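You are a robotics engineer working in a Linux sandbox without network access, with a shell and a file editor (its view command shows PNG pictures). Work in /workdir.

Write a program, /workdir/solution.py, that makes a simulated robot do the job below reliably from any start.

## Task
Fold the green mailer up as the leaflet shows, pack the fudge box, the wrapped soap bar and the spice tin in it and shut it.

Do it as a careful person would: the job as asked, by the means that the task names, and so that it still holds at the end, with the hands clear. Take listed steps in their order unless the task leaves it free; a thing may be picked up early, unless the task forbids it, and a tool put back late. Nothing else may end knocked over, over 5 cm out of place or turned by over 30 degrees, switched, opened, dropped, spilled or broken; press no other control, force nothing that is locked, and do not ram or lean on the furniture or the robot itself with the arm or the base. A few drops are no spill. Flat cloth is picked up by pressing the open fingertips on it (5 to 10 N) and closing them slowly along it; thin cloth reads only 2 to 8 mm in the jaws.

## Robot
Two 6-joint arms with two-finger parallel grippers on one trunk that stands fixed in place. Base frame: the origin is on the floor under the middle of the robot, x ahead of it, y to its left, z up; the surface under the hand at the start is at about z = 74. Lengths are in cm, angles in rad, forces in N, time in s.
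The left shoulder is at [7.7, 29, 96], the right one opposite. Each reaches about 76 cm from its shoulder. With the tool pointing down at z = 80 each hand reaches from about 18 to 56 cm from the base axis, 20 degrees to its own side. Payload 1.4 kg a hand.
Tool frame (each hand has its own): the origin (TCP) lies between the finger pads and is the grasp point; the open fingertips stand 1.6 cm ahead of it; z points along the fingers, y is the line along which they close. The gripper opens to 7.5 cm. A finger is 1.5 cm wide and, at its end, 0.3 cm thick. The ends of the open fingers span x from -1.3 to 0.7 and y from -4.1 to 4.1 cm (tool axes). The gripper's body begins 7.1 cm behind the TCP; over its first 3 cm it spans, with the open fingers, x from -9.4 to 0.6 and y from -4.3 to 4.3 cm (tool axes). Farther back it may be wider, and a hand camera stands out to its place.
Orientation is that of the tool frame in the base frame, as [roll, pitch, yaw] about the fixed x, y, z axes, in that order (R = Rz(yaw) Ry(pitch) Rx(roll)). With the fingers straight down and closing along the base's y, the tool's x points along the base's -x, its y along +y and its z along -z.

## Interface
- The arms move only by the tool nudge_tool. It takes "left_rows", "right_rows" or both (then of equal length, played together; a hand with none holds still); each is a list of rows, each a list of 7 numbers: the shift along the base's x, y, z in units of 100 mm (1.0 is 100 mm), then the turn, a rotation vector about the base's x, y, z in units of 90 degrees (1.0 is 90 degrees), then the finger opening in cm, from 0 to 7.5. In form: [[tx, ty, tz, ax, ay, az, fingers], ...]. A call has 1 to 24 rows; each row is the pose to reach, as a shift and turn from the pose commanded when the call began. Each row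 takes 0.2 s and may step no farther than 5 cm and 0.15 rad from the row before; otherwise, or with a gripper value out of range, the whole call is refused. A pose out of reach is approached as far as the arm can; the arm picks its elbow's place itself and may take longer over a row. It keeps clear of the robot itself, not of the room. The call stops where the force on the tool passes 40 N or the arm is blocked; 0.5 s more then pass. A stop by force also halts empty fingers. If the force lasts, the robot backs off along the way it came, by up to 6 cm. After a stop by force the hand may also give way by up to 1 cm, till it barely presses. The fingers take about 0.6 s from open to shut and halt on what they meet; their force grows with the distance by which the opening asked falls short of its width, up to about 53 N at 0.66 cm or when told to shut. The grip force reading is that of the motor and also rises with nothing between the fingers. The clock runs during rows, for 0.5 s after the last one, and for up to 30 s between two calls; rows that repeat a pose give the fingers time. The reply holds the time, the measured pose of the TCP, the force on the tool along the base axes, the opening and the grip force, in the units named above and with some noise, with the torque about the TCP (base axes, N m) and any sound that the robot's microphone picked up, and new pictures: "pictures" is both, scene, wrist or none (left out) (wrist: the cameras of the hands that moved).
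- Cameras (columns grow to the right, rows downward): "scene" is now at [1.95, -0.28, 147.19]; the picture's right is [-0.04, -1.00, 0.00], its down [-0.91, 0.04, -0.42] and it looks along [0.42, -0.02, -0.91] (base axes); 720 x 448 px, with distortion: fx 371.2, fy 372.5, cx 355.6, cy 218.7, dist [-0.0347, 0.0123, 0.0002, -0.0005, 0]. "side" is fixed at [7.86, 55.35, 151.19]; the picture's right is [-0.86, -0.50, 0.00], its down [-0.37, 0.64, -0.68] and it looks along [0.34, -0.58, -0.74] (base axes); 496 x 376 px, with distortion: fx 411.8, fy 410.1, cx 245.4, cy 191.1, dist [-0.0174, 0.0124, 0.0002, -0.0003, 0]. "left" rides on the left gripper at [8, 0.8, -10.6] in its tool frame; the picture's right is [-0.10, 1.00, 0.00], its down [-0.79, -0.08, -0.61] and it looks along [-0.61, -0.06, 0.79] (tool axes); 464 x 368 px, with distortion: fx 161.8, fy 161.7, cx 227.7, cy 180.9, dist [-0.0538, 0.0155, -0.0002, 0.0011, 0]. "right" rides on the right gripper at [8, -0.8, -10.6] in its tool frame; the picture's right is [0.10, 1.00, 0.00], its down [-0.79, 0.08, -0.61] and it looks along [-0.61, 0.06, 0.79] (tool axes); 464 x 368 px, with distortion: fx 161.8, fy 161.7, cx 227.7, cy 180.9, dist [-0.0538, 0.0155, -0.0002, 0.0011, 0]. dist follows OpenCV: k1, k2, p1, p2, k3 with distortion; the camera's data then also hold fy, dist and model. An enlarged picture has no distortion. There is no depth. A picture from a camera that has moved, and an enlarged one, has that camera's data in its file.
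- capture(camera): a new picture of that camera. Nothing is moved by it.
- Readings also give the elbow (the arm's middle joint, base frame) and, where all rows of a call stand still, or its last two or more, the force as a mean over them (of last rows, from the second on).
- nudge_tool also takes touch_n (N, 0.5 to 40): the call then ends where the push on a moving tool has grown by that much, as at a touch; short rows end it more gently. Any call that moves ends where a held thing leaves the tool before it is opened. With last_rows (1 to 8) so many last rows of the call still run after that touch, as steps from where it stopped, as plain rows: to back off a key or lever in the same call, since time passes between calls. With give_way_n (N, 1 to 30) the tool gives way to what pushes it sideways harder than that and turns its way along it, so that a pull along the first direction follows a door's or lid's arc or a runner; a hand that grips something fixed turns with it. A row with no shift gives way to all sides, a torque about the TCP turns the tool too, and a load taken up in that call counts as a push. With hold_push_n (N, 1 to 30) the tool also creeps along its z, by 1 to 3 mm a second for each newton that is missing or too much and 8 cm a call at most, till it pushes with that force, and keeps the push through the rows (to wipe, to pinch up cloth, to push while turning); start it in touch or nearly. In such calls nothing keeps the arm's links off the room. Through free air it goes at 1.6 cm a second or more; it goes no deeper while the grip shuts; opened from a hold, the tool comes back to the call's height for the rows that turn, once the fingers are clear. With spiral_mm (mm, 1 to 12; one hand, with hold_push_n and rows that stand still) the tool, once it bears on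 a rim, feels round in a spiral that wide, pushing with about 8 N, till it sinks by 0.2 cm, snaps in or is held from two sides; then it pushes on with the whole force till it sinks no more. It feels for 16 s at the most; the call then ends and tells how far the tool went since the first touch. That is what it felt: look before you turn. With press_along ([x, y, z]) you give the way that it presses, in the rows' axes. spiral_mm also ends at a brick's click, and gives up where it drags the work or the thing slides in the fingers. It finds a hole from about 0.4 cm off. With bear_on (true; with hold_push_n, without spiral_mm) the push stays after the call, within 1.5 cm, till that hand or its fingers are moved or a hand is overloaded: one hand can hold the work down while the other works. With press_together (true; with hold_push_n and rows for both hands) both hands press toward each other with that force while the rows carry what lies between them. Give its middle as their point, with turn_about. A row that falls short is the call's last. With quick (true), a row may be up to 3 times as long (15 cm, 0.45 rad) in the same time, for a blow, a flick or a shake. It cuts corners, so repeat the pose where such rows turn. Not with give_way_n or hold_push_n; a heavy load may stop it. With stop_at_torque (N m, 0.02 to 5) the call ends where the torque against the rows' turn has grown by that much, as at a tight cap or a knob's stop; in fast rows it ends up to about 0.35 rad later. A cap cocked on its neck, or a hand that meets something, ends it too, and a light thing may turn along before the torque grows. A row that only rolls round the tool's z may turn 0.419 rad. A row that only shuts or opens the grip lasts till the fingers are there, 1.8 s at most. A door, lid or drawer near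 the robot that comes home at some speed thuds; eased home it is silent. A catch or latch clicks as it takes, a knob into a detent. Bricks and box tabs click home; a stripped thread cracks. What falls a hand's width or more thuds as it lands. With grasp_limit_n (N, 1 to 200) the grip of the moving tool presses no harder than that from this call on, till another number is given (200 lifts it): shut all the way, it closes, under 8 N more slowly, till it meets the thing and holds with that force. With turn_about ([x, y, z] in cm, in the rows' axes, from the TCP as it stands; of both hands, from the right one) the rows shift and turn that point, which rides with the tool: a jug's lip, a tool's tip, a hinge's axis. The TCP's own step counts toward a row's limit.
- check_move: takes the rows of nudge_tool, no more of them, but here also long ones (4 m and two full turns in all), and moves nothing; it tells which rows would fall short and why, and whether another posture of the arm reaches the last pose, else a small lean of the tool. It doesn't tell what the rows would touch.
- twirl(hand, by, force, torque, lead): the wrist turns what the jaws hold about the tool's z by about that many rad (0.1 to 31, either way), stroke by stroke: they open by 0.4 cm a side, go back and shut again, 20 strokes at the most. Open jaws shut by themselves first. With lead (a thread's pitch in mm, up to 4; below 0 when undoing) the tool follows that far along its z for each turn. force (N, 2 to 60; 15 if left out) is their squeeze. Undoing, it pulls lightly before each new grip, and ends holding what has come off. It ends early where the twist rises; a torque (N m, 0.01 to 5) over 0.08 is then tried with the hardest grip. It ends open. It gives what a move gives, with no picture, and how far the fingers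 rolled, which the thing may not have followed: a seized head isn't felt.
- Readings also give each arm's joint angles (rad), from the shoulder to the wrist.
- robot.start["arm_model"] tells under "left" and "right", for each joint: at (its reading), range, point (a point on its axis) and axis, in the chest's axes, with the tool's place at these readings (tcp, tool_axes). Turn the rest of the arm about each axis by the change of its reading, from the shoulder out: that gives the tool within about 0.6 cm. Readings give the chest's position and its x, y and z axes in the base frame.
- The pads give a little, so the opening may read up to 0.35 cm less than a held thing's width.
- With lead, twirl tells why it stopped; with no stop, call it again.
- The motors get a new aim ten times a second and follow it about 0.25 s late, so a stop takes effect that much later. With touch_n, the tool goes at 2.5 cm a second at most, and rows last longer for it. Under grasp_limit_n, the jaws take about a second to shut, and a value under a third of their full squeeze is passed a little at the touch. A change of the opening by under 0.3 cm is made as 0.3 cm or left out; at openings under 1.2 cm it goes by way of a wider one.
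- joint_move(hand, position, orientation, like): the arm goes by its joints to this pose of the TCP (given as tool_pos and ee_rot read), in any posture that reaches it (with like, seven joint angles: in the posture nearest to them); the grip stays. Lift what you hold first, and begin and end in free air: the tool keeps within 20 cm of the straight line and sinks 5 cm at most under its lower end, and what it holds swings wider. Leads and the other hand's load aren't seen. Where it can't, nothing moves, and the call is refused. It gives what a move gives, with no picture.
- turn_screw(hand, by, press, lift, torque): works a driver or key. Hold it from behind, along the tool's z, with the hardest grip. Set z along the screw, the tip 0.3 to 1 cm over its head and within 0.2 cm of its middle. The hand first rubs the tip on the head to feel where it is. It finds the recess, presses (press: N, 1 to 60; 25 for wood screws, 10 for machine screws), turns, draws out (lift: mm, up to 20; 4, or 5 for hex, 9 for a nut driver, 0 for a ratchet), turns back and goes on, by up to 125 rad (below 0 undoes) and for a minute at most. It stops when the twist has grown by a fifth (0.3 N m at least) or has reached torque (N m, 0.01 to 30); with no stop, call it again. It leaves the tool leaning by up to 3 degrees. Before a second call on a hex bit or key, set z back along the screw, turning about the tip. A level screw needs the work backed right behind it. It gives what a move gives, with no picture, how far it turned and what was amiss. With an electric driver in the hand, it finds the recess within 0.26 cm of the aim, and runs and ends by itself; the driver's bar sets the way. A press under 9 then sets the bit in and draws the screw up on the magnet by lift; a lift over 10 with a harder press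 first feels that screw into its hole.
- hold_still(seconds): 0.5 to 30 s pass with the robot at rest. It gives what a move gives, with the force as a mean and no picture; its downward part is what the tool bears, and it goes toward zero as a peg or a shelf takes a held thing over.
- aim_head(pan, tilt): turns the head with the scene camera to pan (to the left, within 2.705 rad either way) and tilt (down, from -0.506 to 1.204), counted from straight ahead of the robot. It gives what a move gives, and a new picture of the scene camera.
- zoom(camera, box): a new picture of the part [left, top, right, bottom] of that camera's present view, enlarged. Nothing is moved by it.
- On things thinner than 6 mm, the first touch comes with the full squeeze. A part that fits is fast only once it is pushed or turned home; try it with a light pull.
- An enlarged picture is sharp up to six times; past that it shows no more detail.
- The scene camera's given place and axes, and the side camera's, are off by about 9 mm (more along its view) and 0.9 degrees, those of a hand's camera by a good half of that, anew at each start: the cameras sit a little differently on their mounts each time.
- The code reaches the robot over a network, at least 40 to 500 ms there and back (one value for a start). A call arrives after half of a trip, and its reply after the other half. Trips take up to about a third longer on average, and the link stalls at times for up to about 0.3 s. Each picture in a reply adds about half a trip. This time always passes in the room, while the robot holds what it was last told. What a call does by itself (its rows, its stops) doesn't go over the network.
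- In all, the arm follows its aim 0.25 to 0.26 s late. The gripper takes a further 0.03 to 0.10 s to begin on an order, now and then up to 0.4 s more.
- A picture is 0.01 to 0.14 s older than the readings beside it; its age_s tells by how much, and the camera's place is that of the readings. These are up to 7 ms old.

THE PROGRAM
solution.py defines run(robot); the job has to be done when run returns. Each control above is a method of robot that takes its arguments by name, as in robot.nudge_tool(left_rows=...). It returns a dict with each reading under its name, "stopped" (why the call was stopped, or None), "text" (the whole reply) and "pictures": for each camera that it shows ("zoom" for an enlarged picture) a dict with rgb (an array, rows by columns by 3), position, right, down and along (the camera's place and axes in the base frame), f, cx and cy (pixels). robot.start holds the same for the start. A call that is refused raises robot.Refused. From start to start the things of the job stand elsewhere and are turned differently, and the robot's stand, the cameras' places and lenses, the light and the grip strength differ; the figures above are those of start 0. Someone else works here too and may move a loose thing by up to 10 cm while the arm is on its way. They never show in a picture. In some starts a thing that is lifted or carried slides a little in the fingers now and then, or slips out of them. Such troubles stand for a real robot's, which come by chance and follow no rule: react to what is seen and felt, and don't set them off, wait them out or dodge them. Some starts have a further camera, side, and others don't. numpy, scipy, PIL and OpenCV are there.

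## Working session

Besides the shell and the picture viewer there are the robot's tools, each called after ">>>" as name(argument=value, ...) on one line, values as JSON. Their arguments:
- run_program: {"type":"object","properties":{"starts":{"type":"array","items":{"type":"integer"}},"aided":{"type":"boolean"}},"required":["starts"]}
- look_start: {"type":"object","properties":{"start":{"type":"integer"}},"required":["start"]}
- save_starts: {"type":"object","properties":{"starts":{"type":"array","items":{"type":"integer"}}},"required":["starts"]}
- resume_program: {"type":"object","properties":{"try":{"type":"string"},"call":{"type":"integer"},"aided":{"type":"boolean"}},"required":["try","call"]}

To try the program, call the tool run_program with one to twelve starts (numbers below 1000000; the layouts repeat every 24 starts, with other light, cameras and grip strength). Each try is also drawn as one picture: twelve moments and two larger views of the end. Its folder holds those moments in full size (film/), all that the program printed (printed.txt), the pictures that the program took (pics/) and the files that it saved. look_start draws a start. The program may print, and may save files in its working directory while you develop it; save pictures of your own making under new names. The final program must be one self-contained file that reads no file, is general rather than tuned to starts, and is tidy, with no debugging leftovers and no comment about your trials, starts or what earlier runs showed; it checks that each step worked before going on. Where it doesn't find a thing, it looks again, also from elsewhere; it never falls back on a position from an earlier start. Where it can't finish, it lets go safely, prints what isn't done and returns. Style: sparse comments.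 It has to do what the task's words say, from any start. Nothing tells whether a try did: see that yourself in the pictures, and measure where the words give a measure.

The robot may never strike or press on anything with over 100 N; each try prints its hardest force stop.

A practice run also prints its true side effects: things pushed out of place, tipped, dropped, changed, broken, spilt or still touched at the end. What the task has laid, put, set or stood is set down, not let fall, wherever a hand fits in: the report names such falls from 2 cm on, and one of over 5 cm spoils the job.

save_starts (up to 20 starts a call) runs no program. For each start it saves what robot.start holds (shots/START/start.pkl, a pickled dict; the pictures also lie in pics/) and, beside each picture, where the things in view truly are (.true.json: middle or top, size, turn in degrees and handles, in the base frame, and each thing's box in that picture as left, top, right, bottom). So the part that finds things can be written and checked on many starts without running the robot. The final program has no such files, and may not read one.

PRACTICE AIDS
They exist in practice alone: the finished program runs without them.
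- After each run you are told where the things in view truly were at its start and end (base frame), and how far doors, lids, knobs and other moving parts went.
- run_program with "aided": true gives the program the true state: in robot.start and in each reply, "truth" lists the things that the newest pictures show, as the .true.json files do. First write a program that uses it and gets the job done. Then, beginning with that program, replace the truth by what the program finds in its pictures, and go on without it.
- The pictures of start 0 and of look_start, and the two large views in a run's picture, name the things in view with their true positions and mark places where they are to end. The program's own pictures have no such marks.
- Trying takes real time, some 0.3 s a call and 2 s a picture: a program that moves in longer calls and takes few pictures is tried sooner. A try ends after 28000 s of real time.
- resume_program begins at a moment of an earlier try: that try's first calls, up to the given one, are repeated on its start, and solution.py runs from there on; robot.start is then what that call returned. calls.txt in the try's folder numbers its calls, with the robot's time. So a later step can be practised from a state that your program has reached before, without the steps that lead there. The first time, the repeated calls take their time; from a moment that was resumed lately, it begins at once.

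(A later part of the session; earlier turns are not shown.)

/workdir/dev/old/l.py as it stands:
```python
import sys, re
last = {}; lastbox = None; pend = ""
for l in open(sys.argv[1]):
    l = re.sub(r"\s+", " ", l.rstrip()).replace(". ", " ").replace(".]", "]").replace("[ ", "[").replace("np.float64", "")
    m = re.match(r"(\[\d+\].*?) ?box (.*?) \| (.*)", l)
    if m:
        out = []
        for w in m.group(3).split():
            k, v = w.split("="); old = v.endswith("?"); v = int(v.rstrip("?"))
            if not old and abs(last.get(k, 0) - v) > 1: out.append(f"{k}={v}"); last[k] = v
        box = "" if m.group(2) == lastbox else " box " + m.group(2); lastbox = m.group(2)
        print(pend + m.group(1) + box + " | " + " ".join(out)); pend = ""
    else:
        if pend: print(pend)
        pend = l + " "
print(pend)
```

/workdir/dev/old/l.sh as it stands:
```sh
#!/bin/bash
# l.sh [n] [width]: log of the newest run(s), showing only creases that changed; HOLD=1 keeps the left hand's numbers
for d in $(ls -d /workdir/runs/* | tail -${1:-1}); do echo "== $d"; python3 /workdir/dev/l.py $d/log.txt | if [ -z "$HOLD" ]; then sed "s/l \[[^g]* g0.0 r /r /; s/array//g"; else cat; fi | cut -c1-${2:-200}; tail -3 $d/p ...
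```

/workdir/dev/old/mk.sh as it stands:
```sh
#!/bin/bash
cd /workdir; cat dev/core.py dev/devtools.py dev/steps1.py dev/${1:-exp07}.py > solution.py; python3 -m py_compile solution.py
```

```bash
cd /workdir && cat src/c_vision.py dev/harness.py dev/mk.sh dev/l.sh
```

```text
# ---------------------------------------------------------------- pictures

def edge_samples(step=0.7):
    """Points along the panels' outlines: the panel, the place, the direction, the kind of edge, and its crease."""
    rings = list(enumerate(OUTLINES))
    rings += [(0, vec(u, v) + vec((-0.22, 1), (0.22, 1), (0.22, -1), (-0.22, -1))) for u in (-9.17, 9.17) for v in (-2.95, 2.95)]
    found = []
    for panel, ring in rings:
        for a, b in zip(ring, np.roll(ring, -1, 0)):
            along, count = unit(b - a), max(1, round(norm(b - a) / step))
            for point in a + (b - a) * (np.arange(count)[:, None] + 0.5) / count:
                beyond = panel_at(point + vec(along[1], -along[0]) * vec(0.15, 0.5, 0.9)[:, None])
                kind = "cut" if beyond[0] in (-1, panel) else "crease"
                found.append((panel, [*point, 0], [*along, 0], "rim" if (beyond < 0).all() else kind, max(panel, beyond[0])))
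    return map(np.array, zip(*found))


EDGE_PANEL, EDGE_POINT, EDGE_ALONG, EDGE_KIND, EDGE_CREASE = edge_samples()


def nudged(pose, change):
    return pose[0] + pose[1] @ change[:3], pose[1] @ turned(change[3:])


class View:
    def __init__(self, picture, pose, balls=((), ())):
        self.pose, self.dist = pose, picture.get("dist")
        self.focus, self.centre = vec(picture["f"], picture.get("fy", picture["f"])), vec(picture["cx"], picture["cy"])
        self.image = cv2.GaussianBlur(picture["rgb"].astype(np.float32), (0, 0), 0.8)
        self.size = np.array(self.image.shape[1::-1])
        self.hidden = np.zeros(self.image.shape[:2], np.uint8)
        for centre, radius in zip(*balls):
            self.hide(centre, radius)

    def hide(self, centre, radius):
        toward = centre - self.pose[0]
        if toward @ self.pose[1][:, 2] > radius:
            ring = frame(toward, self.pose[1][:, 0])[:, :2] @ np.array(cos_sin(np.arange(0, 360, 30)))
            cv2.fillPoly(self.hidden, [self.pixels(centre + ring.T * radius).astype(np.int32)], 1)

    def pixels(self, points, pose=None):
        p, R = pose or self.pose
        seen = (points - p) @ R
        x, y = (seen[..., i] / np.maximum(seen[..., 2], 0.5) for i in (0, 1))
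        if self.dist is not None:
            k1, k2, p1, p2 = self.dist[:4]
            r = np.minimum(x * x + y * y, 4)
            gain = 1 + k1 * r + k2 * r * r
            x, y = x * gain + 2 * p1 * x * y + p2 * (r + 2 * x * x), y * gain + 2 * p2 * x * y + p1 * (r + 2 * y * y)
        return np.stack([x, y], -1) * self.focus + self.centre

    def sample(self, image, pixels):
        return cv2.remap(image, pixels.astype(np.float32), None, cv2.INTER_LINEAR, borderMode=cv2.BORDER_REPLICATE)

    def shows(self, pixels):
        cell = np.clip(pixels + 0.5, 0, self.size - 1).astype(int)
        return ((pixels > 3) & (pixels < self.size - 4)).all(-1) & (self.hidden[cell[..., 1], cell[..., 0]] == 0)

    def from_above(self, grid, height):
        """The logarithms of the colours at a grid of places at that height, and where they are in view."""
        pixels = self.pixels(np.dstack([grid, np.full(grid.shape[:2], TABLE + height)]))
        return np.log(self.sample(self.image, pixels) + 4), self.shows(pixels)

    def rim(self, points, along, pose, reach):
        """Where green gives way to another colour near these points of an outline."""
        at = self.pixels(points, pose)
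        way = self.pixels(points + 0.05 * along, pose) - at
        way /= norm(way, axis=1, keepdims=True) + 1e-9
        out, steps = way[:, ::-1] * (-1, 1), np.arange(-reach - 2, reach + 2.1, 0.5)
        line = at[:, None] + out[:, None] * steps[:, None]
        colour = sum(self.sample(self.image, line + way[:, None] * k) for k in (-1, 0, 1)) / 3 + 3
        excess, green = colour[..., 1] - colour[..., 0], np.log(colour[..., 1] / colour[..., 0])
        fall = excess[:, 2:-4] - excess[:, 4:-2]
        score = fall * (green[:, :-6] > 0.2) * (green[:, 6:] < 0.15) * np.exp(-(steps[3:-3] / reach) ** 2)
        i, k = np.arange(len(at)), np.clip(score.argmax(1), 1, score.shape[1] - 2)
        before, peak, after = (fall[i, k + j] for j in (-1, 0, 1))
        offset = steps[k + 3] + 0.5 * np.clip(0.5 * (before - after) / np.minimum(before - 2 * peak + after, -1e-3), -1, 1)
        found = at + out * offset[:, None]
        return (score[i, k] > 2) & self.shows(found) & ((points - pose[0]) @ pose[1][:, 2] > 3), found, out

    def resect(self, blank, pose, reaches, doubt):
        """The camera's pose as the flat blank's outline tells it, and the weight that this has."""
        points = blank.point(EDGE_POINT[EDGE_KIND == "rim"] + Z * CARD)
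        along, change = EDGE_ALONG[EDGE_KIND == "rim"] @ blank.R.T, np.zeros(6)
        for reach in reaches:
            good, found, out = self.rim(points, along, nudged(pose, change), reach)

            def misses(c):
                return np.r_[((self.pixels(points[good], nudged(pose, c)) - found[good]) * out[good]).sum(1), 0.3 * c / doubt]

            fit = least_squares(misses, change, loss="cauchy", f_scale=max(0.5, reach / 5), x_scale=doubt, max_nfev=12)
            change = fit.x
        if (np.abs(fit.fun) < 0.5).sum() < max(60, 0.7 * good.sum()):
            return None
        spread = np.linalg.inv(fit.jac.T @ fit.jac) * 0.5 ** 2 + np.diag(np.repeat([0.06, 0.002], 3) ** 2)
        return nudged(pose, change), np.linalg.cholesky(np.linalg.inv(spread)).T


CELL = 0.25
GRID = np.moveaxis(np.mgrid[10:90:CELL, -62:62:CELL], 0, -1)


def silhouette(view, mailer):
    """What the mailer covers of the table's grid, as this view sees it."""
    cover, eye = np.zeros(GRID.shape[:2], np.uint8), view.pose[0]
    for T, outline in zip(placements(mailer.state), OUTLINES):
        corners = carried(T, np.c_[outline, np.zeros(len(outline))]) - eye
        ground = (eye + corners * (TABLE + CARD - eye[2]) / corners[:, 2:])[:, :2]
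        cv2.fillPoly(cover, [np.round((ground - GRID[0, 0])[:, ::-1] / CELL * 8).astype(np.int32)], 1, shift=3)
    return cover


def locate(view, mailer, turns):
    """Shifts and turns the mailer to where its silhouette covers the green best."""
    colour, shown = view.from_above(GRID, CARD)
    green = (np.clip((colour[..., 1] - colour[..., 0] - 0.17) * 10, -1, 1) * shown).astype(np.float32)[::2, ::2]
    best = (-np.inf, mailer)
    for turn in turns:
        trial = mailer.at(42, 0, mailer.turn + turn)
        cover = silhouette(view, trial)[::2, ::2].astype(np.float32)
        kernel = (1.5 * cover - 0.5 * cv2.dilate(cover, np.ones((7, 7))))[:140, 54:194]
        match = cv2.filter2D(green, -1, kernel, anchor=(70, 64), borderType=cv2.BORDER_CONSTANT)
        i, j = np.unravel_index(match.argmax(), match.shape)
        best = max(best, (match[i, j] / cover.sum(), trial.at(*GRID[2 * i, 2 * j], trial.turn)), key=lambda b: b[0])
    return best


def table_edge(view, mailer):
    """How far ahead the bare top begins."""
    colour, shown = view.from_above(GRID, 0)
    warm = colour[..., 0] - colour[..., 2]
    bare = shown & (np.abs(GRID[..., 1]) < 42) & (cv2.dilate(silhouette(view, mailer), np.ones((9, 9))) == 0)
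    wood = np.median(warm[bare & (np.abs(GRID[..., 0] - mailer.x + 2) < 6)])
    share = ((warm > 0.68 * wood) & bare).sum(1) / np.maximum(bare.sum(1), 1)
    rise = np.convolve(share, np.repeat([1, -1], 12), "same")
    return GRID[np.argmax(rise * (GRID[:, 0, 0] > 13) * (GRID[:, 0, 0] < mailer.x)), 0, 0] + 0.5


def clutter(view, mailer):
    """Points that fill what stands about: the leaflet, known by its green drawings, and large yellowish things."""
    colour, shown = view.from_above(GRID, 0)
    red, blue = (cv2.blur(colour[..., i] - colour[..., 1], (5, 5)) for i in (0, 2))
    rest = shown & (GRID[..., 0] > mailer.x - 8) & (cv2.dilate(silhouette(view, mailer), np.ones((13, 13))) == 0)
    yellow = -blue - red - np.median((-blue - red)[rest & (np.abs(GRID[..., 1]) < 30)])
    points = [np.zeros((0, 3))]
    for mask, close, least, grow, height in ((red < -0.2, 41, 10, 3, 26), (yellow > 0.12, 13, 60, 0.5, 9)):
        mask = cv2.morphologyEx((mask & rest).astype(np.uint8), cv2.MORPH_OPEN, np.ones((5, 5)))
        count, labels = cv2.connectedComponents(cv2.morphologyEx(mask, cv2.MORPH_CLOSE, np.ones((close, close))))
        for part in (labels == i for i in range(1, count)):
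            if (part & (mask > 0)).sum() * CELL ** 2 > least:
                hull = cv2.fillConvexPoly(np.zeros_like(mask), cv2.convexHull(cv2.findNonZero(part.astype(np.uint8))), 1)
                foot = GRID[::4, ::4][ndimage.distance_transform_edt(hull == 0)[::4, ::4] * CELL <= grow]
                points += [np.c_[foot, np.full(len(foot), TABLE + z)] for z in range(height + 1)]
    return np.concatenate(points)


# ---------------------------------------------------------------- the goods

class Good:
    """The tin, or one of the two blocks (the fudge box and the soap bar), its length turned from the base's x."""

    def __init__(self, kind, centre, turn, length=7.25):
        self.kind, self.centre, self.turn = kind, np.asarray(centre, float), turn
        self.size = vec(5, 5, 2) if kind == "tin" else vec(length, 4.5, 2)

    def ring(self, level, count=32):
        """Points round the top (level 1) or the foot (level -1)."""
        if self.kind == "tin":
            flat = np.array(cos_sin(np.arange(count) * 360 / count)).T
        else:
            flat = np.array([ramp(np.arange(count) * 4 / count, range(5), c) for c in ((1, -1, -1, 1, 1), (1, 1, -1, -1, 1))]).T
        return self.centre + (np.c_[flat, np.full(count, level)] * self.size / 2) @ rot(Z, self.turn).T

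    def surface(self):
        top = self.ring(1)
        return np.concatenate([self.ring(-1), self.ring(0)] + [top + (top.mean(0) - top) * s for s in (0, 0.4, 0.8)])


def find_goods(view, kind, count, allowed, floor=0.0):
    """The places that stand out most on all sides: red for the tin, bright for the blocks."""
    colour, shown = view.from_above(GRID, floor + 1.4)
    r, g, b = np.moveaxis(colour, -1, 0)
    if kind == "tin":
        like, turns = np.clip((r - g) - 0.8 * (g - b), 0, 0.6), (0,)
    else:
        like, turns = (r + g) / 2 - 0.25 * np.log(1.03 - np.exp((r + g) / 2) / 259), range(0, 180, 10)
        plain = (shown & (r > g - 0.1) & (r < g + 0.8)).astype(np.float32)
        around = cv2.GaussianBlur(like * plain, (0, 0), 14) / (cv2.GaussianBlur(plain, (0, 0), 14) + 1e-4)
        like = np.where(plain, like, np.maximum(like, around) if floor == 0 else like)
    half, cells, scores = Good(kind, TCP, 0).size[:2] / 2, np.moveaxis(np.mgrid[-26:27, -26:27], 0, -1) * CELL, []
    for turn in turns:
        local = cells @ rot(Z, turn)[:2, :2]
        beyond = np.abs(local) - half
        out = norm(local, axis=-1) - half[0] if kind == "tin" else beyond.max(-1)
        sides = [(beyond.argmax(-1) == axis) & (way * local[..., axis] > 0) for axis in (0, 1) for way in (-1, 1)]
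        bands = [(side & (out < -0.3) & (out > -1.5), side & (out > 0.4) & (out < 1.5)) for side in sides]
        steps = np.sort([cv2.filter2D(like.astype(np.float32), -1, inner / inner.sum() - outer / outer.sum()) for inner, outer in bands], 0)
        scores.append(0.7 * steps[0] + 0.3 * steps[1])
    scores, goods = np.array(scores) * (allowed & (cv2.erode(shown.astype(np.uint8), np.ones((13, 13))) > 0)), []
    while len(goods) < count and scores.max() > (0.16 if kind == "tin" else 0.3):
        k, i, j = np.unravel_index(scores.argmax(), scores.shape)
        goods.append(sharpened(view, kind, vec(*GRID[i, j], turns[k]), floor))
        goods[-1].contrast = scores.max()
        scores[:, norm(GRID - GRID[i, j], axis=-1) < 4.2] = 0
    return goods


def sharpened(view, kind, place, floor):
    """The good near this place whose outline lies best on the picture's edges."""
    logs = np.log(view.image + 6)
    slope = [cv2.Sobel(logs, cv2.CV_32F, *order) for order in ((1, 0), (0, 1))]

    def good_at(place):
        return Good(kind, (*place[:2], TABLE + floor + 1), place[2], place[3])

    def sharpness(place):
        total = 0
        for level, weight in ((1, 1), (-1, 0.5)):
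            ring = good_at(place).ring(level, 48)
            way, middle = np.roll(ring, -1, 0) - ring, (np.roll(ring, -1, 0) + ring) / 2
            seen = (level > 0) | ((np.cross(way, Z) * (view.pose[0] - middle)).sum(1) > 0)
            at = view.pixels(middle[seen])
            way = view.pixels((middle + 0.1 * way)[seen]) - at
            across = view.sample(slope[0], at[None])[0] * way[:, 1:] - view.sample(slope[1], at[None])[0] * way[:, :1]
            total += weight * np.sqrt(norm(across, axis=1) / norm(way, axis=1)).mean()
        return total

    place = np.r_[place, 7.25]
    for step, count in ((0.2, 3), (0.08, 1), (0.04, 1)):
        moves = np.mgrid[-count:count + 1, -count:count + 1, -1:2, 0:1].reshape(4, -1).T * vec(1, 1, 20 * (kind != "tin"), 0) * step
        place = max(place + np.unique(moves, axis=0), key=sharpness)
        place = max((np.r_[place[:3], length] for length in (7, 7.5)), key=sharpness)
    return good_at(place)



# ================================================================ DEV HARNESS
import pickle, builtins, time, traceback, os
np.set_printoptions(precision=1, suppress=True, linewidth=200)
def log(*a):
    with open("log.txt", "a") as f: builtins.print(*a, file=f)
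def print(*a): log("PRINT", *a); builtins.print(*[str(x)[:160] for x in a])
TRUE = {"front wall": "front", "back wall": "back", "lid": "lid"}
for _h in HANDS:
    TRUE.update({f"{_h} outer wall": f"{_h} outer", f"{_h} wall top": f"{_h} top", f"{_h} inner wall": f"{_h} inner",
                 f"{_h} front ear": f"{_h} front ear", f"{_h} back ear": f"{_h} back ear", f"{_h} lid wing": f"{_h} wing"})
GOODS = {"fudge box": "block", "wrapped soap bar": "block", "spice tin": "tin"}
def short(n): return "".join(w[0] for w in n.split()).upper() if " " in n else n
class Spy:
    def __init__(s, robot):
        s.robot = robot; s.start = robot.start; s.Refused = robot.Refused; s.things = {}; s.n = 0; s.t = 0; s.fresh = set(); s.shown = {}; s.job = None; s.G = None; s.pic = None
        s.note(robot.start, "start")
    def note(s, r, name):
        s.t = r.get("t", s.t)
        for p in (r.get("pictures") or {}).values(): s.pic = p
        for l in r["text"].split("\n"):
            if not re.match(r"(t:|stops so far|left_|right_|chest|head pan|(left|right) joints allow|[0-9.]+ times|taken|$)", l): log(f"  >>[{s.n}]", l[:230])
        s.fresh = set()
        for t in r.get("truth") or []:
            n = t["name"].replace("green mailer ", ""); n = TRUE.get(n, "flap" if "flap" in n else n)
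            s.things[n] = t; s.fresh.add(n)
    def derive(s):
        T, F = s.things, s.fresh
        if "green mailer" not in F: return
        c = vec(*T["green mailer"]["centre"]); a = rad(T["green mailer"]["yaw"]); u0 = vec(np.cos(a), np.sin(a), 0)
        vs = [vec(*T[f"{h} {n}"]["axis"]) * -SIDE[h] for h in HANDS for n in ("outer", "top", "inner") if f"{h} {n}" in F]
        us = [(vec(*T[f"{h} outer"]["pivot"]) - c) * SIDE[h] for h in HANDS if f"{h} outer" in F]
        u = unit(sum(us)) if us else u0
        if u0 @ u < 0: u0 = -u0
        if len(us) < 2: u = u0
        u = unit(u + u0)
        tilt = T["green mailer"]["tilt"]
        v = unit(sum(vs)) if vs else np.cross(Z, u) * np.cos(rad(tilt)) - Z * np.sin(rad(tilt)); v = unit(v - u * (u @ v)); w = np.cross(u, v)
        rock = -np.degrees(np.arcsin(v[2])); o = c + v * 5.65 - np.cross(Z, u) * 5.65
        s.pose = vec(o[0], o[1], (np.degrees(np.arctan2(u[1], u[0])) + 180) % 180 - 90)
        def ang(part, sign):
            d = [vec(*T[f"{h} {part}"]["axis"]) * -SIDE[h] for h in HANDS if f"{h} {part}" in F]
            return np.degrees(np.arctan2(sign * sum(d) @ w, sum(d) @ v)) if d else None
        def put(n, val):
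            if n not in F and val is not None: T[n] = dict(now=(val + 60) % 360 - 60); F.add(n)
        put("base", rock if abs(rock) > 1.5 else 0); put("front", ang("front ear", -1)); put("back", ang("back ear", 1))
        l = ang("wing", 1)
        if l is not None and "back" in T: put("lid", l - T["back"]["now"])
    def mapped(s, p, turn=0):
        if s.G is None: return vec(*p), turn
        a, b = s.G; q = b.point(a.local(vec(*p))); return q, turn + b.turn - a.turn
    def truth(s, m):
        s.derive()
        if not hasattr(s, "pose"): return m
        p, turn = s.mapped((*s.pose[:2], TABLE), s.pose[2])
        return m.folded({n: s.things[n]["now"] for n in NAMES if n in s.fresh}).at(p[0], p[1], turn)
    def changes(s):
        s.derive(); out = []
        if "green mailer" in s.fresh:
            p, turn = s.mapped((*s.pose[:2], TABLE), s.pose[2]); p = vec(p[0], p[1], turn / 4)
            if norm(p - s.shown.get("box", 0)) > 0.35: s.shown["box"] = p; out.append(f"box({p[0]:.1f},{p[1]:.1f},{turn:.0f})")
        for n in NAMES:
            if n in s.fresh and abs(s.things[n]["now"] - s.shown.get(n, 0)) > 2.5: s.shown[n] = s.things[n]["now"]; out.append(f"{short(n)}={s.shown[n]:.0f}")
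        for n in GOODS:
            if n in s.fresh and norm(vec(*s.things[n]["centre"]) - s.shown.get(n, 0)) > 0.6:
                s.shown[n] = vec(*s.things[n]["centre"]); out.append(f"{n.split()[-2]}{s.job.m.local(s.mapped(s.shown[n])[0]) if s.job and s.job.m else s.shown[n]}t{s.things[n]['tilt']}")
        return " ".join(out)
    def __getattr__(s, name):
        f = getattr(s.robot, name)
        def call(*a, **k):
            r = f(*a, **k); s.n += 1; s.note(r, name); return r
        return call

_play = Body.play
def logged_play(b, rows, **k):
    try: _play(b, rows, **k)
    finally:
        s = b.robot; m = s.job.m
        if rows and m:
            out = []
            for h in rows:
                a = b.arm[h]
                if norm(a.here.p - parked(h).p) > 4: out.append(f"{h[0]}{m.local(a.point(), h)} d{(m.local(m.origin + a.shortfall, h))} g{a.width:.1f}")
            ch = s.changes()
            if out or ch: log(f" [{s.n}]", *out, "|", ch)
Body.play = logged_play

_mailer, _goods, _gauge, _wrist = Eyes.mailer, Eyes.goods, Eyes.gauge_arms, Eyes.wrist
STORE = []
def store(kind, view, pic, **k):
    if MOCK: return
    ok, png = cv2.imencode(".png", pic["rgb"])
    with open("views.pkl", "ab") as f: pickle.dump(dict(kind=kind, pic={**pic, "rgb": png}, pose=view.pose, **k), f)
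_follow, _close_up = follow, Eyes.close_up
def follow(view, guesses, changed):
    s = SPY[0]
    if MOCK: return guesses[0], 1
    expected = guesses[0]; true = s.truth(expected) if s.things else None; fresh = [n for n in NAMES if n in s.fresh]
    store("mailer", view, s.pic, balls=s.job.eyes.balls(), n=s.n, expected=expected.state, guesses=[g.state for g in guesses], changed=list(changed), true=true and true.state, fresh=fresh, step=s.step, goods={n: (s.mapped(s.things[n]["centre"], s.things[n]["yaw"])) for n in GOODS if n in s.things})
    m, sup = (true, 1) if USE_TRUTH else _follow(view, guesses, changed); err = []
    if true:
        e = m.state - true.state
        if norm(e[:2]) > 0.3 or abs(e[2]) > 1.2: err.append(f"pose{e[:3]}")
        err += [f"{short(n)}:{m[n]:.0f}/{true[n]:.0f}" for n in fresh if abs(m[n] - true[n]) > (3 if n in ("front", "back") else 7) and n[-3:] not in ("top", "ner")]
        err += [f"{h[0]}roll:{m.roll(h):.0f}/{true.roll(h):.0f}" for h in HANDS if abs(m.roll(h) - true.roll(h)) > 8 and h + " inner" in fresh]
    hide = [f"{h} {p}" for h in m.latched for p in SIDE_PARTS]
    log(f"LOOK[{s.n}] ({m.x:.1f},{m.y:.1f},{m.turn:.0f}) s{sup:.2f}", *m.latched, *[f"{short(n)}={m[n]:.0f}" for n in NAMES if abs(m[n]) > 4 and n not in hide], *(["ERR"] + err if err else [])); s.changes()
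    return m, sup
SPY = [None]
def dev_mailer(e, guesses, changed):
    return guesses[0] if MOCK else _mailer(e, guesses, changed)
if MOCK: Eyes.close_up = lambda *a: None
Eyes.mailer = dev_mailer
def true_goods(s, kind):
    return [Good(kind, *s.mapped(s.things[n]["centre"], s.things[n]["yaw"]), s.things[n]["size"][0]) for n, k in GOODS.items() if k == kind and n in s.things]
def dev_goods(e, kind, count, allowed, floor=0.0):
    s = e.robot
    found = [] if MOCK else _goods(e, kind, count, allowed, floor); true = true_goods(s, kind)
    for g in found:
        t = min(true, key=lambda t: norm(t.centre - g.centre)) if true else g
        log(f"   {kind} {g.centre} turn {g.turn:.0f} contrast {g.contrast:.2f} err {g.centre - t.centre} {(g.turn - t.turn + 90) % 180 - 90 if kind != 'tin' else 0:.0f}")
    if MOCK or GOODS_TRUTH: return [g for g in true if allowed[tuple(np.round((g.centre[:2] - GRID[0, 0]) / CELL).astype(int))]][:count]
    return found
Eyes.goods = dev_goods
def dev_gauge(e, blank, sights):
    s = e.robot
    new = blank if MOCK else _gauge(e, blank, sights)
    if s.things:
        if not MOCK: e.close_up(new.surface(), 5)
        true = s.truth(new); s.G = (true, new)
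        log("gauge", {h: len(v) for h, v in sights.items()}, "frame error", new.state[:3] - true.state[:3], "head", e.fix * vec(1, 1, 1, 57, 57, 57))
    for h, arm in e.body.arm.items():
        if not MOCK: log("  ", h, "residuals", np.round([norm(change_between(pose, nudged(arm.kin.pose(q), e.mount[h]))[:3] * 1) * 10 for q, pose, w in [(q, (p[0] + new.origin - blank.origin, p[1]), w) for q, p, w in sights[h]]], 1), "mm; offsets", np.degrees(arm.nominal.at - arm.kin.at))
    return new
Eyes.gauge_arms = dev_gauge
def dev_wrist(e, h):
    view = _wrist(e, h); s = e.robot
    if s.job.m: store("wrist", view, s.pic, balls=e.balls(), n=s.n, hand=h, step=s.step, tool=e.body.arm[h].kin.pose(e.body.arm[h].q), goods={n: (s.mapped(s.things[n]["centre"], s.things[n]["yaw"])) for n in GOODS if n in s.fresh})
    return view
Eyes.wrist = dev_wrist

class Done(Exception): pass
_achieve, _size_up = Job.achieve, Job.size_up
def save(job, k):
    s = job.body.robot; job.body.robot = job.eyes.robot = None
    if not MOCK: pickle.dump(dict(job={**vars(job), "body": {**vars(job.body), "arm": {h: {**vars(a), "kin": vars(a.kin), "nominal": vars(a.nominal)} for h, a in job.body.arm.items()}}, "eyes": {k: v for k, v in vars(job.eyes).items() if k not in ("body", "wide")}, "m": job.m.state, "goods": [vars(g) for g in job.goods]}, start={k: ({c: {**p, "rgb": None} for c, p in v.items()} if k == "pictures" else v) for k, v in s.start.items()}, n=s.n, things=s.things, G=s.G and [m.state for m in s.G], wide={**vars(job.eyes.wide), "image": None, "hidden": None}), open(f"ck{k}.pkl", "wb"))
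    job.body.robot = job.eyes.robot = s
def dev_achieve(job, what, done, step, *args, **k):
    s = job.body.robot; s.k = getattr(s, "k", 0) + 1 if "k" in vars(s) else 1
    if RESUME and s.k < RESUME[1]: return
    if s.k > LAST: raise Done()
    def logged(*a):
        s.step = step.__name__; save(job, s.k) if not os.path.exists(f"ck{s.k}.pkl") else save(job, f"{s.k}_{s.n}")
        log(f"== {s.k} {step.__name__} {a} call {s.n} t {s.t:.0f}"); s.tried.append(f"{s.k}"); return step(*a)
    logged.__name__ = step.__name__
    return _achieve(job, what, done, logged, *args, **k)
Job.achieve = dev_achieve
def dev_size_up(job):
    if not RESUME:
        _size_up(job); log("edge", job.edge, "clutter", len(job.clutter))
Job.size_up = dev_size_up
def bare(cls, d):
    o = object.__new__(cls); vars(o).update(d); return o
def run(robot):
    s = SPY[0] = Spy(robot); s.step = "size_up"; s.tried = []
    if RESUME:
        ck = pickle.load(open(f"/workdir/runs/{RESUME[0]}/ck{RESUME[2] if len(RESUME) > 2 else RESUME[1]}.pkl", "rb")); s.start, s.n = ck["start"], ck["n"]; s.things = ck["things"] | s.things; s.G = ck["G"] and [Mailer(g) for g in ck["G"]]
    job = s.job = Job(s)
    if RESUME:
        d = ck["job"]; vars(job).update({k: v for k, v in d.items() if k not in ("body", "eyes")}); job.m = Mailer(d["m"]); job.goods = [bare(Good, g) for g in d["goods"]]
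        for h, a in d["body"]["arm"].items(): vars(job.body.arm[h]).update({"adrift": True, **a, "kin": bare(Kinematics, a["kin"]), "nominal": bare(Kinematics, a["nominal"])})
        vars(job.eyes).update({**d["eyes"], "robot": s, "wide": bare(View, ck["wide"])})
    try: job.run(); print("FINISHED")
    except Done: print("until here")
    except (Stuck, Stopped) as why: print("NOT FINISHED", why); job.let_go()
    except Exception: log(traceback.format_exc()); print("CRASH", traceback.format_exc()[-150:])
    print("steps", " ".join(s.tried), f"t {s.t:.0f}")
#!/bin/bash
# mk.sh "python settings": builds the dev solution.py;  mk.sh final: builds the clean one
cd /workdir
if [ "$1" = final ]; then cat src/*.py > solution.py; else
( cat src/*.py; echo "MOCK, USE_TRUTH, GOODS_TRUTH, SPY_ZOOMS, RESUME, LAST = False, False, False, True, None, 99"; echo "$1"; cat dev/harness.py $2 ) > solution.py; fi
python3 -m py_compile solution.py
#!/bin/bash
# l.sh [run] : compact log
r=${1:-$(ls /workdir/runs | tail -1)}
sed -E 's/ (fudge|soap|spice)\[[^]]*\]t[0-9]+//g; s/; the commanded pose.*//; s/stopped in row [0-9]+ //; s/\[ +/[/g; s/  +/ /g' /workdir/runs/$r/log.txt | cut -c1-190
```

```bash
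cd /workdir && ls runs | tail -12 && dev/l.sh 094_start1 | head -70; ls runs | grep -E "09[2-9]"
```

```text
086_start7
087_start7
088_start7
089_start7
090_start7
091_start1
091_start14
091_start22
091_start3
092_start3
093_start3
094_start1
== 2 start_creases () call 80 t 98
 [81] l[21.8 0.2 6.2] d[-0.2 -0.2 0.2] g7.5 r[21.7 -0.3 6.3] d[-0.1 0.3 0.1] g7.5 | box(30.9,4.9,-6) LI=39 RI=35
 [82] l[17.8 -0.4 2.3] d[-0.4 0.4 -0.5] g7.5 r[17.8 0.1 2.2] d[-0.3 -0.1 -0.4] g7.5 | 
 [83] l[17.5 -0.2 1.7] d[-0. 0.2 0.2] g0.2 r[17.3 0.4 1.8] d[0.1 -0.4 -0. ] g0.2 | box(31.1,5.2,-6) LT=6 LI=51 RT=6 RI=50
 [84] l[13.7 -1.7 1.7] d[-0.1 0.3 0.3] g0.2 r[21.3 2.5 2.1] d[0.2 -0.2 -0.1] g0.2 | box(31.0,1.4,-0) LI=45 RI=43
F [31. 0. 0.3 50. -12. ] tilt 1 centre [30.9, 1.3, 74.3] hand pitch 10 fz [-1.4, 0.3, 0.0]
 [85] l[13.7 -1. 2.5] d[0.1 1.1 -0.1] g0.2 r[21.2 3.2 2.4] d[0.1 0.8 -0.1] g0.2 | box(31.6,1.3,-0) base=-9 front=6 RO=-3 RI=48
F [33.1 -12. -0.5 50. -12. ] tilt 9 centre [31.6, 1.2, 75.4] hand pitch 0 fz [1.4, -0.9, 0.7]
 [86] l[13.7 -1. 2.8] d[0.3 2.6 -0.2] g0.2 r[21.2 3. 3.1] d[-0.1 2.4 -0.5] g0.2 | box(31.2,1.3,-0) base=-18 front=9 LO=-10 LT=2 LI=57 RO=-10 RT=2 RI=56
F [35.3 -25. -1.3 50. -12. ] tilt 18 centre [31.4, 1.2, 76.9] hand pitch -10 fz [0.3, -2.9, 6.5]
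 [87] l[13.4 0.3 3.7] d[0.7 2.9 0.2] g0.2 r[20.6 4.2 4.1] d[0.3 2.8 -0.2] g0.2 | base=-32 front=12 LO=-24 LI=70 RO=-24 RI=68
F [38.2 -42. -1.1 50. -12. ] tilt 32 centre [31.7, 1.3, 79.3] hand pitch -26 fz [-0.5, -2.3, 7.5]
 [88] l[13.1 2.6 4.7] d[1.2 1.8 -0. ] g0.2 r[19.5 6.3 5.2] d[1.3 2. -0.5] g0.2 | box(30.5,1.5,-0) base=-50 front=27 LO=-38 LI=80 RO=-38 RI=78
F [41. -58. -1. 50. -12.] tilt 50 centre [32.4, 1.4, 80.9] hand pitch -45 fz [-2.1, -1.2, 8.7]
 [89] l[13.9 1.7 5.4] d[0. -0.2 -0.1] g0.2 r[20.9 5.8 5.5] d[0.2 -0.5 -0.2] g0.2 | box(33.8,1.3,0) base=-26 front=11 LO=-7 LT=5 LI=52 RO=-7 RT=6 RI=51
F [35.5 -30. 1. 50. -12. ] tilt 26 centre [34.2, 1.2, 79.0] hand pitch -20 fz [-0.4, 0.1, 0.9]
 [90] l[13.4 -2.3 1.9] d[0. -0.1 -0.1] g0.2 r[21.2 1.9 2. ] d[0.2 -0.6 -0.2] g0.2 | box(30.4,1.3,-0) base=4 LO=-3 RO=-2
F [30 0 0 55 -12] tilt 4 centre [30.3, 1.2, 74.9] hand pitch 10 fz [-1.3, 0.4, 1.0]
 [91] l[13.6 -2.4 1.8] d[-0.2 0. 0. ] g1.5 r[21.5 1.6 1.8] d[-0.1 -0.2 -0. ] g1.5 | LI=48 RI=46
 [92] l[13.5 -2.7 1.5] d[-0.1 0.3 0.2] g1.5 r[21.5 1.1 1.5] d[-0.1 0.3 0.2] g1.5 | box(27.8,1.3,-0) LO=-6 RO=-5
 [93] l[13.4 -2.6 1.7] d[0. 0.2 0.1] g0.2 r[21.4 1.2 1.6] d[-0. 0.2 0.2] g0.2 | box(27.8,0.9,1) base=0 LI=54 RO=-2 RI=51
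 [94] l[13.1 -2.3 2. ] d[0.1 -0. -0.1] g0.2 r[21.1 1.5 2.1] d[0.1 -0.2 -0.1] g0.2 | LO=0 LI=58 RO=4 RI=54
F [30. 0. 0. 65. 12.] tilt 1 centre [28.0, 0.9, 74.3] hand pitch -11 fz [-0.3, -0.9, -0.6]
 [95] l[13.3 -1.5 2.9] d[-0.2 -0.8 -0. ] g0.2 r[21.1 2.3 2.8] d[0. -0.8 0. ] g0.2 | box(28.6,1.0,-0) base=14 back=8 lid=6 LO=-3 LI=62 RO=-0 RI=59
F [29.4 15. -0.5 65. 12. ] tilt 14 centre [28.6, 0.9, 76.1] hand pitch 2 fz [-1.7, -0.1, 0.9]
 [96] l[13.4 -0.9 3.7] d[-0.1 -0.8 0.2] g0.2 r[21. 3. 3.7] d[0.1 -1. 0.2] g0.2 | box(28.9,1.1,1) base=31 back=21 lid=10 LO=-9 LI=68 RO=-6 RI=64
F [28.7 33. -0.8 65. 12. ] tilt 31 centre [29.6, 1.0, 78.2] hand pitch 20 fz [-1.4, 0.5, 1.5]
 [97] l[13.5 -0.3 4.6] d[-0.1 -0.5 0.2] g0.2 r[20.9 3.5 4.6] d[0. -0.6 0.3] g0.2 | base=50 back=41
F [27.9 52. -0.8 65. 12. ] tilt 50 centre [30.5, 1.0, 79.6] hand pitch 39 fz [-1.0, 0.1, 1.6]
 [98] l[13.5 -1.3 5. ] d[-0. 0.2 0.1] g0.2 r[21.2 2.5 4.9] d[-0.1 0.1 0.2] g0.2 | box(28.4,1.0,-0) base=26 back=19 lid=2 LO=-4 LI=58 RO=-0 RI=54
F [30. 25. 1. 60. 12.] tilt 26 centre [28.9, 0.9, 78.7] hand pitch 15 fz [1.8, -0.1, -0.5]
 [99] l[13.9 -0.7 1.6] d[0.2 1.1 0.2] g0.2 r[21.6 3.2 1.5] d[-0.2 1. 0.3] g0.2 | box(29.7,0.9,-0) base=3 back=14 LI=43 RT=3 RI=40
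F [32.8 0. 0.3 42. 12. ] tilt 4 centre [29.6, 0.8, 74.9] hand pitch -6 fz [-0.7, 0.4, 0.6]
 [100] l[17.9 0.4 1.6] d[-0. 0.4 0.2] g2.5 r[17.8 0.5 1.7] d[0. 0.3 0.1] g2.5 | box(30.3,0.9,-0) base=14 LT=2
 [101] l[23.7 0.5 7.4] d[-0.1 -0.5 -0. ] g3.9 r[23.5 0.4 7.4] d[0.1 -0.4 -0.1] g3.9 | 
LOOK[103] (30.4,0.9,-0) s0.91 base=15 front=11 back=16 LI=39 RI=35
== 3 raise_back () call 103 t 136
 [104] l[10.1 -1. 8.7] d[-0.1 0.5 0.3] g0.0 r[10.2 -1. 8.9] d[-0.2 0.5 0.1] g0.0 | 
 [105] l[8.9 0.3 2. ] d[-0.1 0.3 0.3] g0.0 r[8.9 0.4 2. ] d[-0. 0.3 0.3] g0.0 | base=0 LI=40
 [106] l[8.9 0.4 0.3] d[-0.4 0.6 -0. ] g0.0 r[8.7 0.5 0.3] d[-0.2 0.5 0. ] g0.0 | LO=-0
 [107] l[9. 0.5 0.3] d[-0.5 1.7 -0. ] g0.0 r[8.9 0.7 0.3] d[-0.4 1.6 0. ] g0.0 | 
 [108] l[8.8 1.7 0.4] d[-0.3 0.9 -0.1] g0.0 r[8.9 1.7 0.3] d[-0.5 1. -0. ] g0.0 | box(31.1,0.8,-0) RI=37
 [109] l[8.7 2.3 0.4] d[-0.2 0.3 -0.1] g0.0 r[8.8 2.3 0.4] d[-0.4 0.4 -0.1] g0.0 | box(31.6,0.8,-0)
 [110] l[10. 0.9 9.3] d[0.3 -0.2 -0.2] g0.0 r[10. 0.9 9.2] d[0.4 -0.2 -0.1] g0.0 | box(32.1,1.3,1) base=13 LO=-4
LOOK[112] (32.1,1.3,0) s0.93 base=13 front=11 back=15 LI=38 RI=35
 [113] r[6.3 -3.4 10. ] d[0.1 0.4 0.2] g0.0 | lid=-1
 [114] r[5.7 -3.1 2.1] d[-0. 0.5 0.2] g0.0 | base=7
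 [115] r[5.4 -3.1 0.1] d[0.1 0.6 0.2] g0.0 | base=0 LO=-0
LOOK[116] (32.0,1.2,0) s0.95 front=10 back=14 LI=40 RI=36
 [117] l[16.8 18.8 6.1] d[-0.3 0.1 0.4] g0.0 | 
 [118] l[10.3 19. 0.5] d[-1.3 -0.1 1. ] g0.0 | box(32.3,1.1,-1) LW=3
 [119] l[10.2 19.1 0.6] d[-1.2 -0.2 0.9] g0.0 r[5.4 -2.8 0.2] d[0. 0.4 0.1] g0.0 | 
 [120] l[8.1 15. 7.7] d[-1. 0.3 1.3] g0.0 r[5.7 -2.6 0.1] d[-0.2 0.2 0.2] g0.0 | box(32.7,0.8,-4) back=39 lid=4 LW=39
 [121] l[7.3 8.6 12.3] d[-0.8 0.4 0.5] g0.0 r[5.7 -2.5 0.2] d[-0.2 0.1 0.1] g0.0 | back=84 LW=19
 [122] l[6.7 6.1 12.8] d[-0.2 -2.4 0.2] g0.0 r[5.6 -2.5 0.2] d[-0.2 0.2 0.1] g0.0 | back=97 lid=-0 flap=-5
 [123] r[5.7 -2.6 0.1] d[-0.2 0.2 0.2] g0.0 | 
 [124] l[18.2 15.7 13.4] d[-0.2 -0. 0.2] g0.0 | back=44
 [126] r[6. -2.9 10.3] d[0.4 0. -0.1] g0.0 | LO=-3
LOOK[128] (32.9,0.7,-5) s0.93 front=10 back=46 LI=38 RI=35
== 4 fold_front () call 128 t 189
 [129] l[8.9 -2.3 9.1] d[0.5 -0. -0.1] g0.0 r[9.5 -2.4 8.9] d[-0.1 0.1 0.1] g0.0 | 
 [130] l[8.3 -1.8 2. ] d[-0.2 0.7 0.2] g0.0 r[8.7 -1.6 1.8] d[-0.5 0.4 0.5] g0.0 | 
 [131] l[8.1 -1.5 0.4] d[-0.3 0.7 -0.1] g0.0 r[8.2 -1. 0.3] d[-0.4 0.2 0. ] g0.0 | LO=-0
 [132] l[8.4 -1.3 0.3] d[0.3 2.5 -0. ] g0.0 r[8.3 -0.8 0.3] d[-1.3 2.5 0. ] g0.0 | 
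 [133] l[9.6 4.3 0.5] d[-0.2 -1.1 -0.2] g0.0 r[5.5 4.5 0.4] d[0.7 -0.3 -0.1] g0.0 | box(37.7,1.9,-7) back=40
 [134] l[9.4 4.6 0.5] d[-0.1 -1.6 -0.2] g0.0 r[5.3 5. 0.4] d[0.9 -0.6 -0.1] g0.0 | 
 [135] l[9.4 4.5 0.5] d[0. -1.5 -0.2] g0.0 r[5.3 4.9 0.4] d[0.8 -0.6 -0.1] g0.0 | 
 [136] l[9.3 4.3 0.5] d[0.1 -1.3 -0.2] g0.0 r[5.5 4.9 0.4] d[0.7 -0.6 -0.1] g0.0 | 
 [137] l[10.5 2.7 9.3] d[0.2 0. -0.1] g0.0 r[6.8 3.3 9.1] d[0.4 0.2 0.1] g0.0 | LO=-3
LOOK[139] (38.0,1.9,-7) s0.93 front=9 back=42 LI=37 RI=35
092_start3
093_start3
094_start1
```

```bash
cd /workdir && dev/l.sh 091_start3 | awk '/^== 19/{f=1} f' | head -80; echo; dev/l.sh 090_start7 | tail -32
```

```text
== 19 bend_flap ('right',) call 711 t 1172
 [712] r[3. 1.3 24.3] d[0. 0.7 0.2] g6.0 | 
 [713] r[3.3 4.7 19.8] d[-0.3 0.2 0. ] g6.0 | 
 [714] r[3. 5. 20.] d[-0. 0.2 -0.1] g0.0 | 
 [715] r[3.9 3. 13.8] d[-0.9 0.8 4. ] g0.0 | 
 [716] r[4.1 -1.1 10.2] d[-1.1 1.8 3.1] g7.0 | 
 [717] r[2.8 -2.7 20.3] d[0.2 -0.1 -0.2] g7.0 | 
LOOK[721] (38.8,-0.1,1) front=89 back=89 lid=-9 flap=62? LO=90 LT=83 LI=97 LFE=90 LBE=90 LW=67 RO=90 RT=75 RI=104 RFE=90 RBE=90 RW=69
== 20 tuck_lid ('right',) call 721 t 1193
 [722] l[18.1 6.3 14.5] d[-0.1 0. 0.3] g4.5 r[17.8 6.1 14.5] d[0.2 0.2 0.2] g4.5 | 
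 [723] l[13.9 5.3 12.5] d[0.1 0.8 0.6] g4.5 r[13.8 5.5 12.6] d[0.2 0.6 0.5] g4.5 | 
 [724] l[14. 6.1 12.9] d[0. -0.1 0.2] g4.5 r[13.9 6.4 13. ] d[0.1 -0.3 0.1] g4.5 | 
 [725] l[14. 6.4 13.4] d[-0. -0.3 -0.3] g4.5 r[14. 6. 13.2] d[0. 0. -0.1] g4.5 | 
 [726] l[6.6 6. 12.9] d[-0.5 -0.1 0.2] g2.1 r[6.5 6. 13. ] d[-0.4 -0.1 0.1] g2.1 | LW=143 RW=142
 [727] l[6.5 0.1 9.7] d[-0.4 -0. 0.6] g2.1 r[6.3 -0.1 9.7] d[-0.2 0.2 0.5] g2.1 | box(38.5,-0.1,1) lid=46
 [728] r[18.2 0. 11.4] d[-0.2 -0.4 0.1] g3.6 | RW=88
 [730] r[3.5 -3.1 17.5] d[0.6 -0. -0.2] g7.5 | 
 [731] r[3. -2.4 13.1] d[-0. -0. 0.4] g7.5 | 
 [732] r[2.7 -1.3 10.9] d[0.3 0.6 -1. ] g5.7 | lid=41 flap=-13
 [733] l[18.1 0.1 11.5] d[-0.1 -0.5 0.1] g3.7 | box(38.7,-0.1,3) lid=37 flap=-6 LW=87
 >>[734] (right hand): the held thing left the tool
 [735] r[2.3 -0.6 11. ] d[0.7 -0.1 -1.6] g5.1 | box(39.1,-0.0,-0)
 [736] r[2.3 -1.4 9.8] d[0.7 0. -1.3] g4.9 | lid=51
 [737] r[2.2 -1.9 8.3] d[0.8 -0.1 -1. ] g4.7 | lid=63 flap=-8
 [738] r[2. -0.7 9.4] d[1. -2.3 -1.5] g5.2 | box(40.2,0.3,-2) lid=51
 [739] r[2.1 -1.7 8.6] d[0.9 -2.6 -0.8] g7.5 | lid=56 flap=-5
 [740] r[2.2 -1.8 8.5] d[0.8 -3.3 -1.6] g7.5 | flap=-10
 [741] r[2.2 -2.4 7.1] d[0.8 -2.7 -0.8] g7.5 | lid=76 flap=-50
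 [742] r[3.4 -4.1 14.1] d[-0.4 -0.5 0.3] g7.5 | box(39.1,-0.1,-5) lid=42 flap=-25
LOOK[748] (39.1,-0.1,-6) front=89 back=91 lid=42 flap=88? LO=90 LT=82 LI=97 LFE=90 LBE=90 LW=88 RO=90 RT=75 RI=104 RFE=90 RBE=90 RW=88
PRINT NOT FINISHED the lid isn't shut
PRINT steps 1 2 2 3 4 5 6 7 8 9 11 11 11 12 13 14 15 16 16 17 18 19 20 t 1243

== 20 tuck_lid ('right',) call 581 t 1093
 [582] l[18. 4.7 14.5] d[-0. 0. 0.3] g4.5 r[18.1 4.8 14.6] d[-0.1 -0.1 0.1] g4.5 | box(41.2,1.3,4) back=90 flap=61 LO=90 LT=93 LI=86 LW=68 RO=90 RT=86 RI=93 RW=68
 [583] l[13.8 4.1 12.4] d[0.2 0.7 0.6] g4.5 r[13.8 4.3 12.2] d[0.2 0.4 0.8] g4.5 | 
 [584] l[14. 5. 12.7] d[0. -0.3 0.3] g4.5 r[13.9 4.8 13.1] d[0.1 -0. -0.1] g4.5 | 
 [585] l[13.9 4.6 13.1] d[0.1 0.1 -0.1] g4.5 r[13.9 5. 13.1] d[0.1 -0.3 -0.1] g4.5 | 
 [586] l[6.8 4.8 12.8] d[-0.7 -0.1 0.2] g2.1 r[6.8 5. 12.9] d[-0.7 -0.3 0.1] g2.1 | LW=140 RW=141
 [587] l[6.5 -0. 9.8] d[-0.4 0.1 0.5] g2.1 r[6.7 0.3 9.8] d[-0.6 -0.2 0.4] g2.1 | front=90 lid=45 LW=142
 [588] r[18.1 -0.3 11.2] d[-0.1 -0.1 0.3] g3.6 | box(41.0,1.2,6) RW=88
 [590] r[3.8 -3.2 17.3] d[0.3 0.1 0.1] g7.5 | 
 [591] r[3.5 -2.6 13.4] d[-0.5 0.1 0.2] g7.5 | flap=66
 [592] r[3.2 -1.7 10.8] d[-0.2 0.9 -0.9] g5.7 | flap=96
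 [593] l[18. -0.1 11.5] d[-0. -0.3 0.1] g3.6 | LW=88
 [594] r[3.2 -1.7 10.1] d[-0.2 1. -0.6] g5.2 | lid=53 flap=106
 >>[595] (right hand): the held thing left the tool
 [596] r[3.2 -2. 8.5] d[-0.2 0.7 -0. ] g4.7 | lid=64 flap=115
 >>[597] (right hand): the held thing left the tool
 [598] r[3.1 -2.4 6.9] d[-0.1 0.4 0.4] g4.5 | lid=76 flap=119
 [599] r[3.2 -2.7 7.6] d[-0.2 -0.3 0.3] g5.2 | flap=101
 [600] r[3.2 -4. 7.4] d[-0.2 -0.4 0.4] g7.5 | 
 [601] r[3.2 -4.3 6.3] d[-0.2 -0.8 0.6] g7.5 | lid=90 flap=90
 [602] r[3.3 -4.2 6.2] d[-0.3 -0.9 0.1] g7.5 | 
 [603] r[3.4 -4.4 14.1] d[-0.4 -0.2 0.3] g7.5 | 
LOOK[609] (40.8,1.1,5) front=89 back=89? lid=91 flap=88? LO=90 LT=93 LI=87 LFE=90 LBE=90? LW=89 RO=90 RT=86 RI=93 RFE=90 RBE=90? RW=89
PRINT FINISHED
PRINT steps 20 t 1148
```

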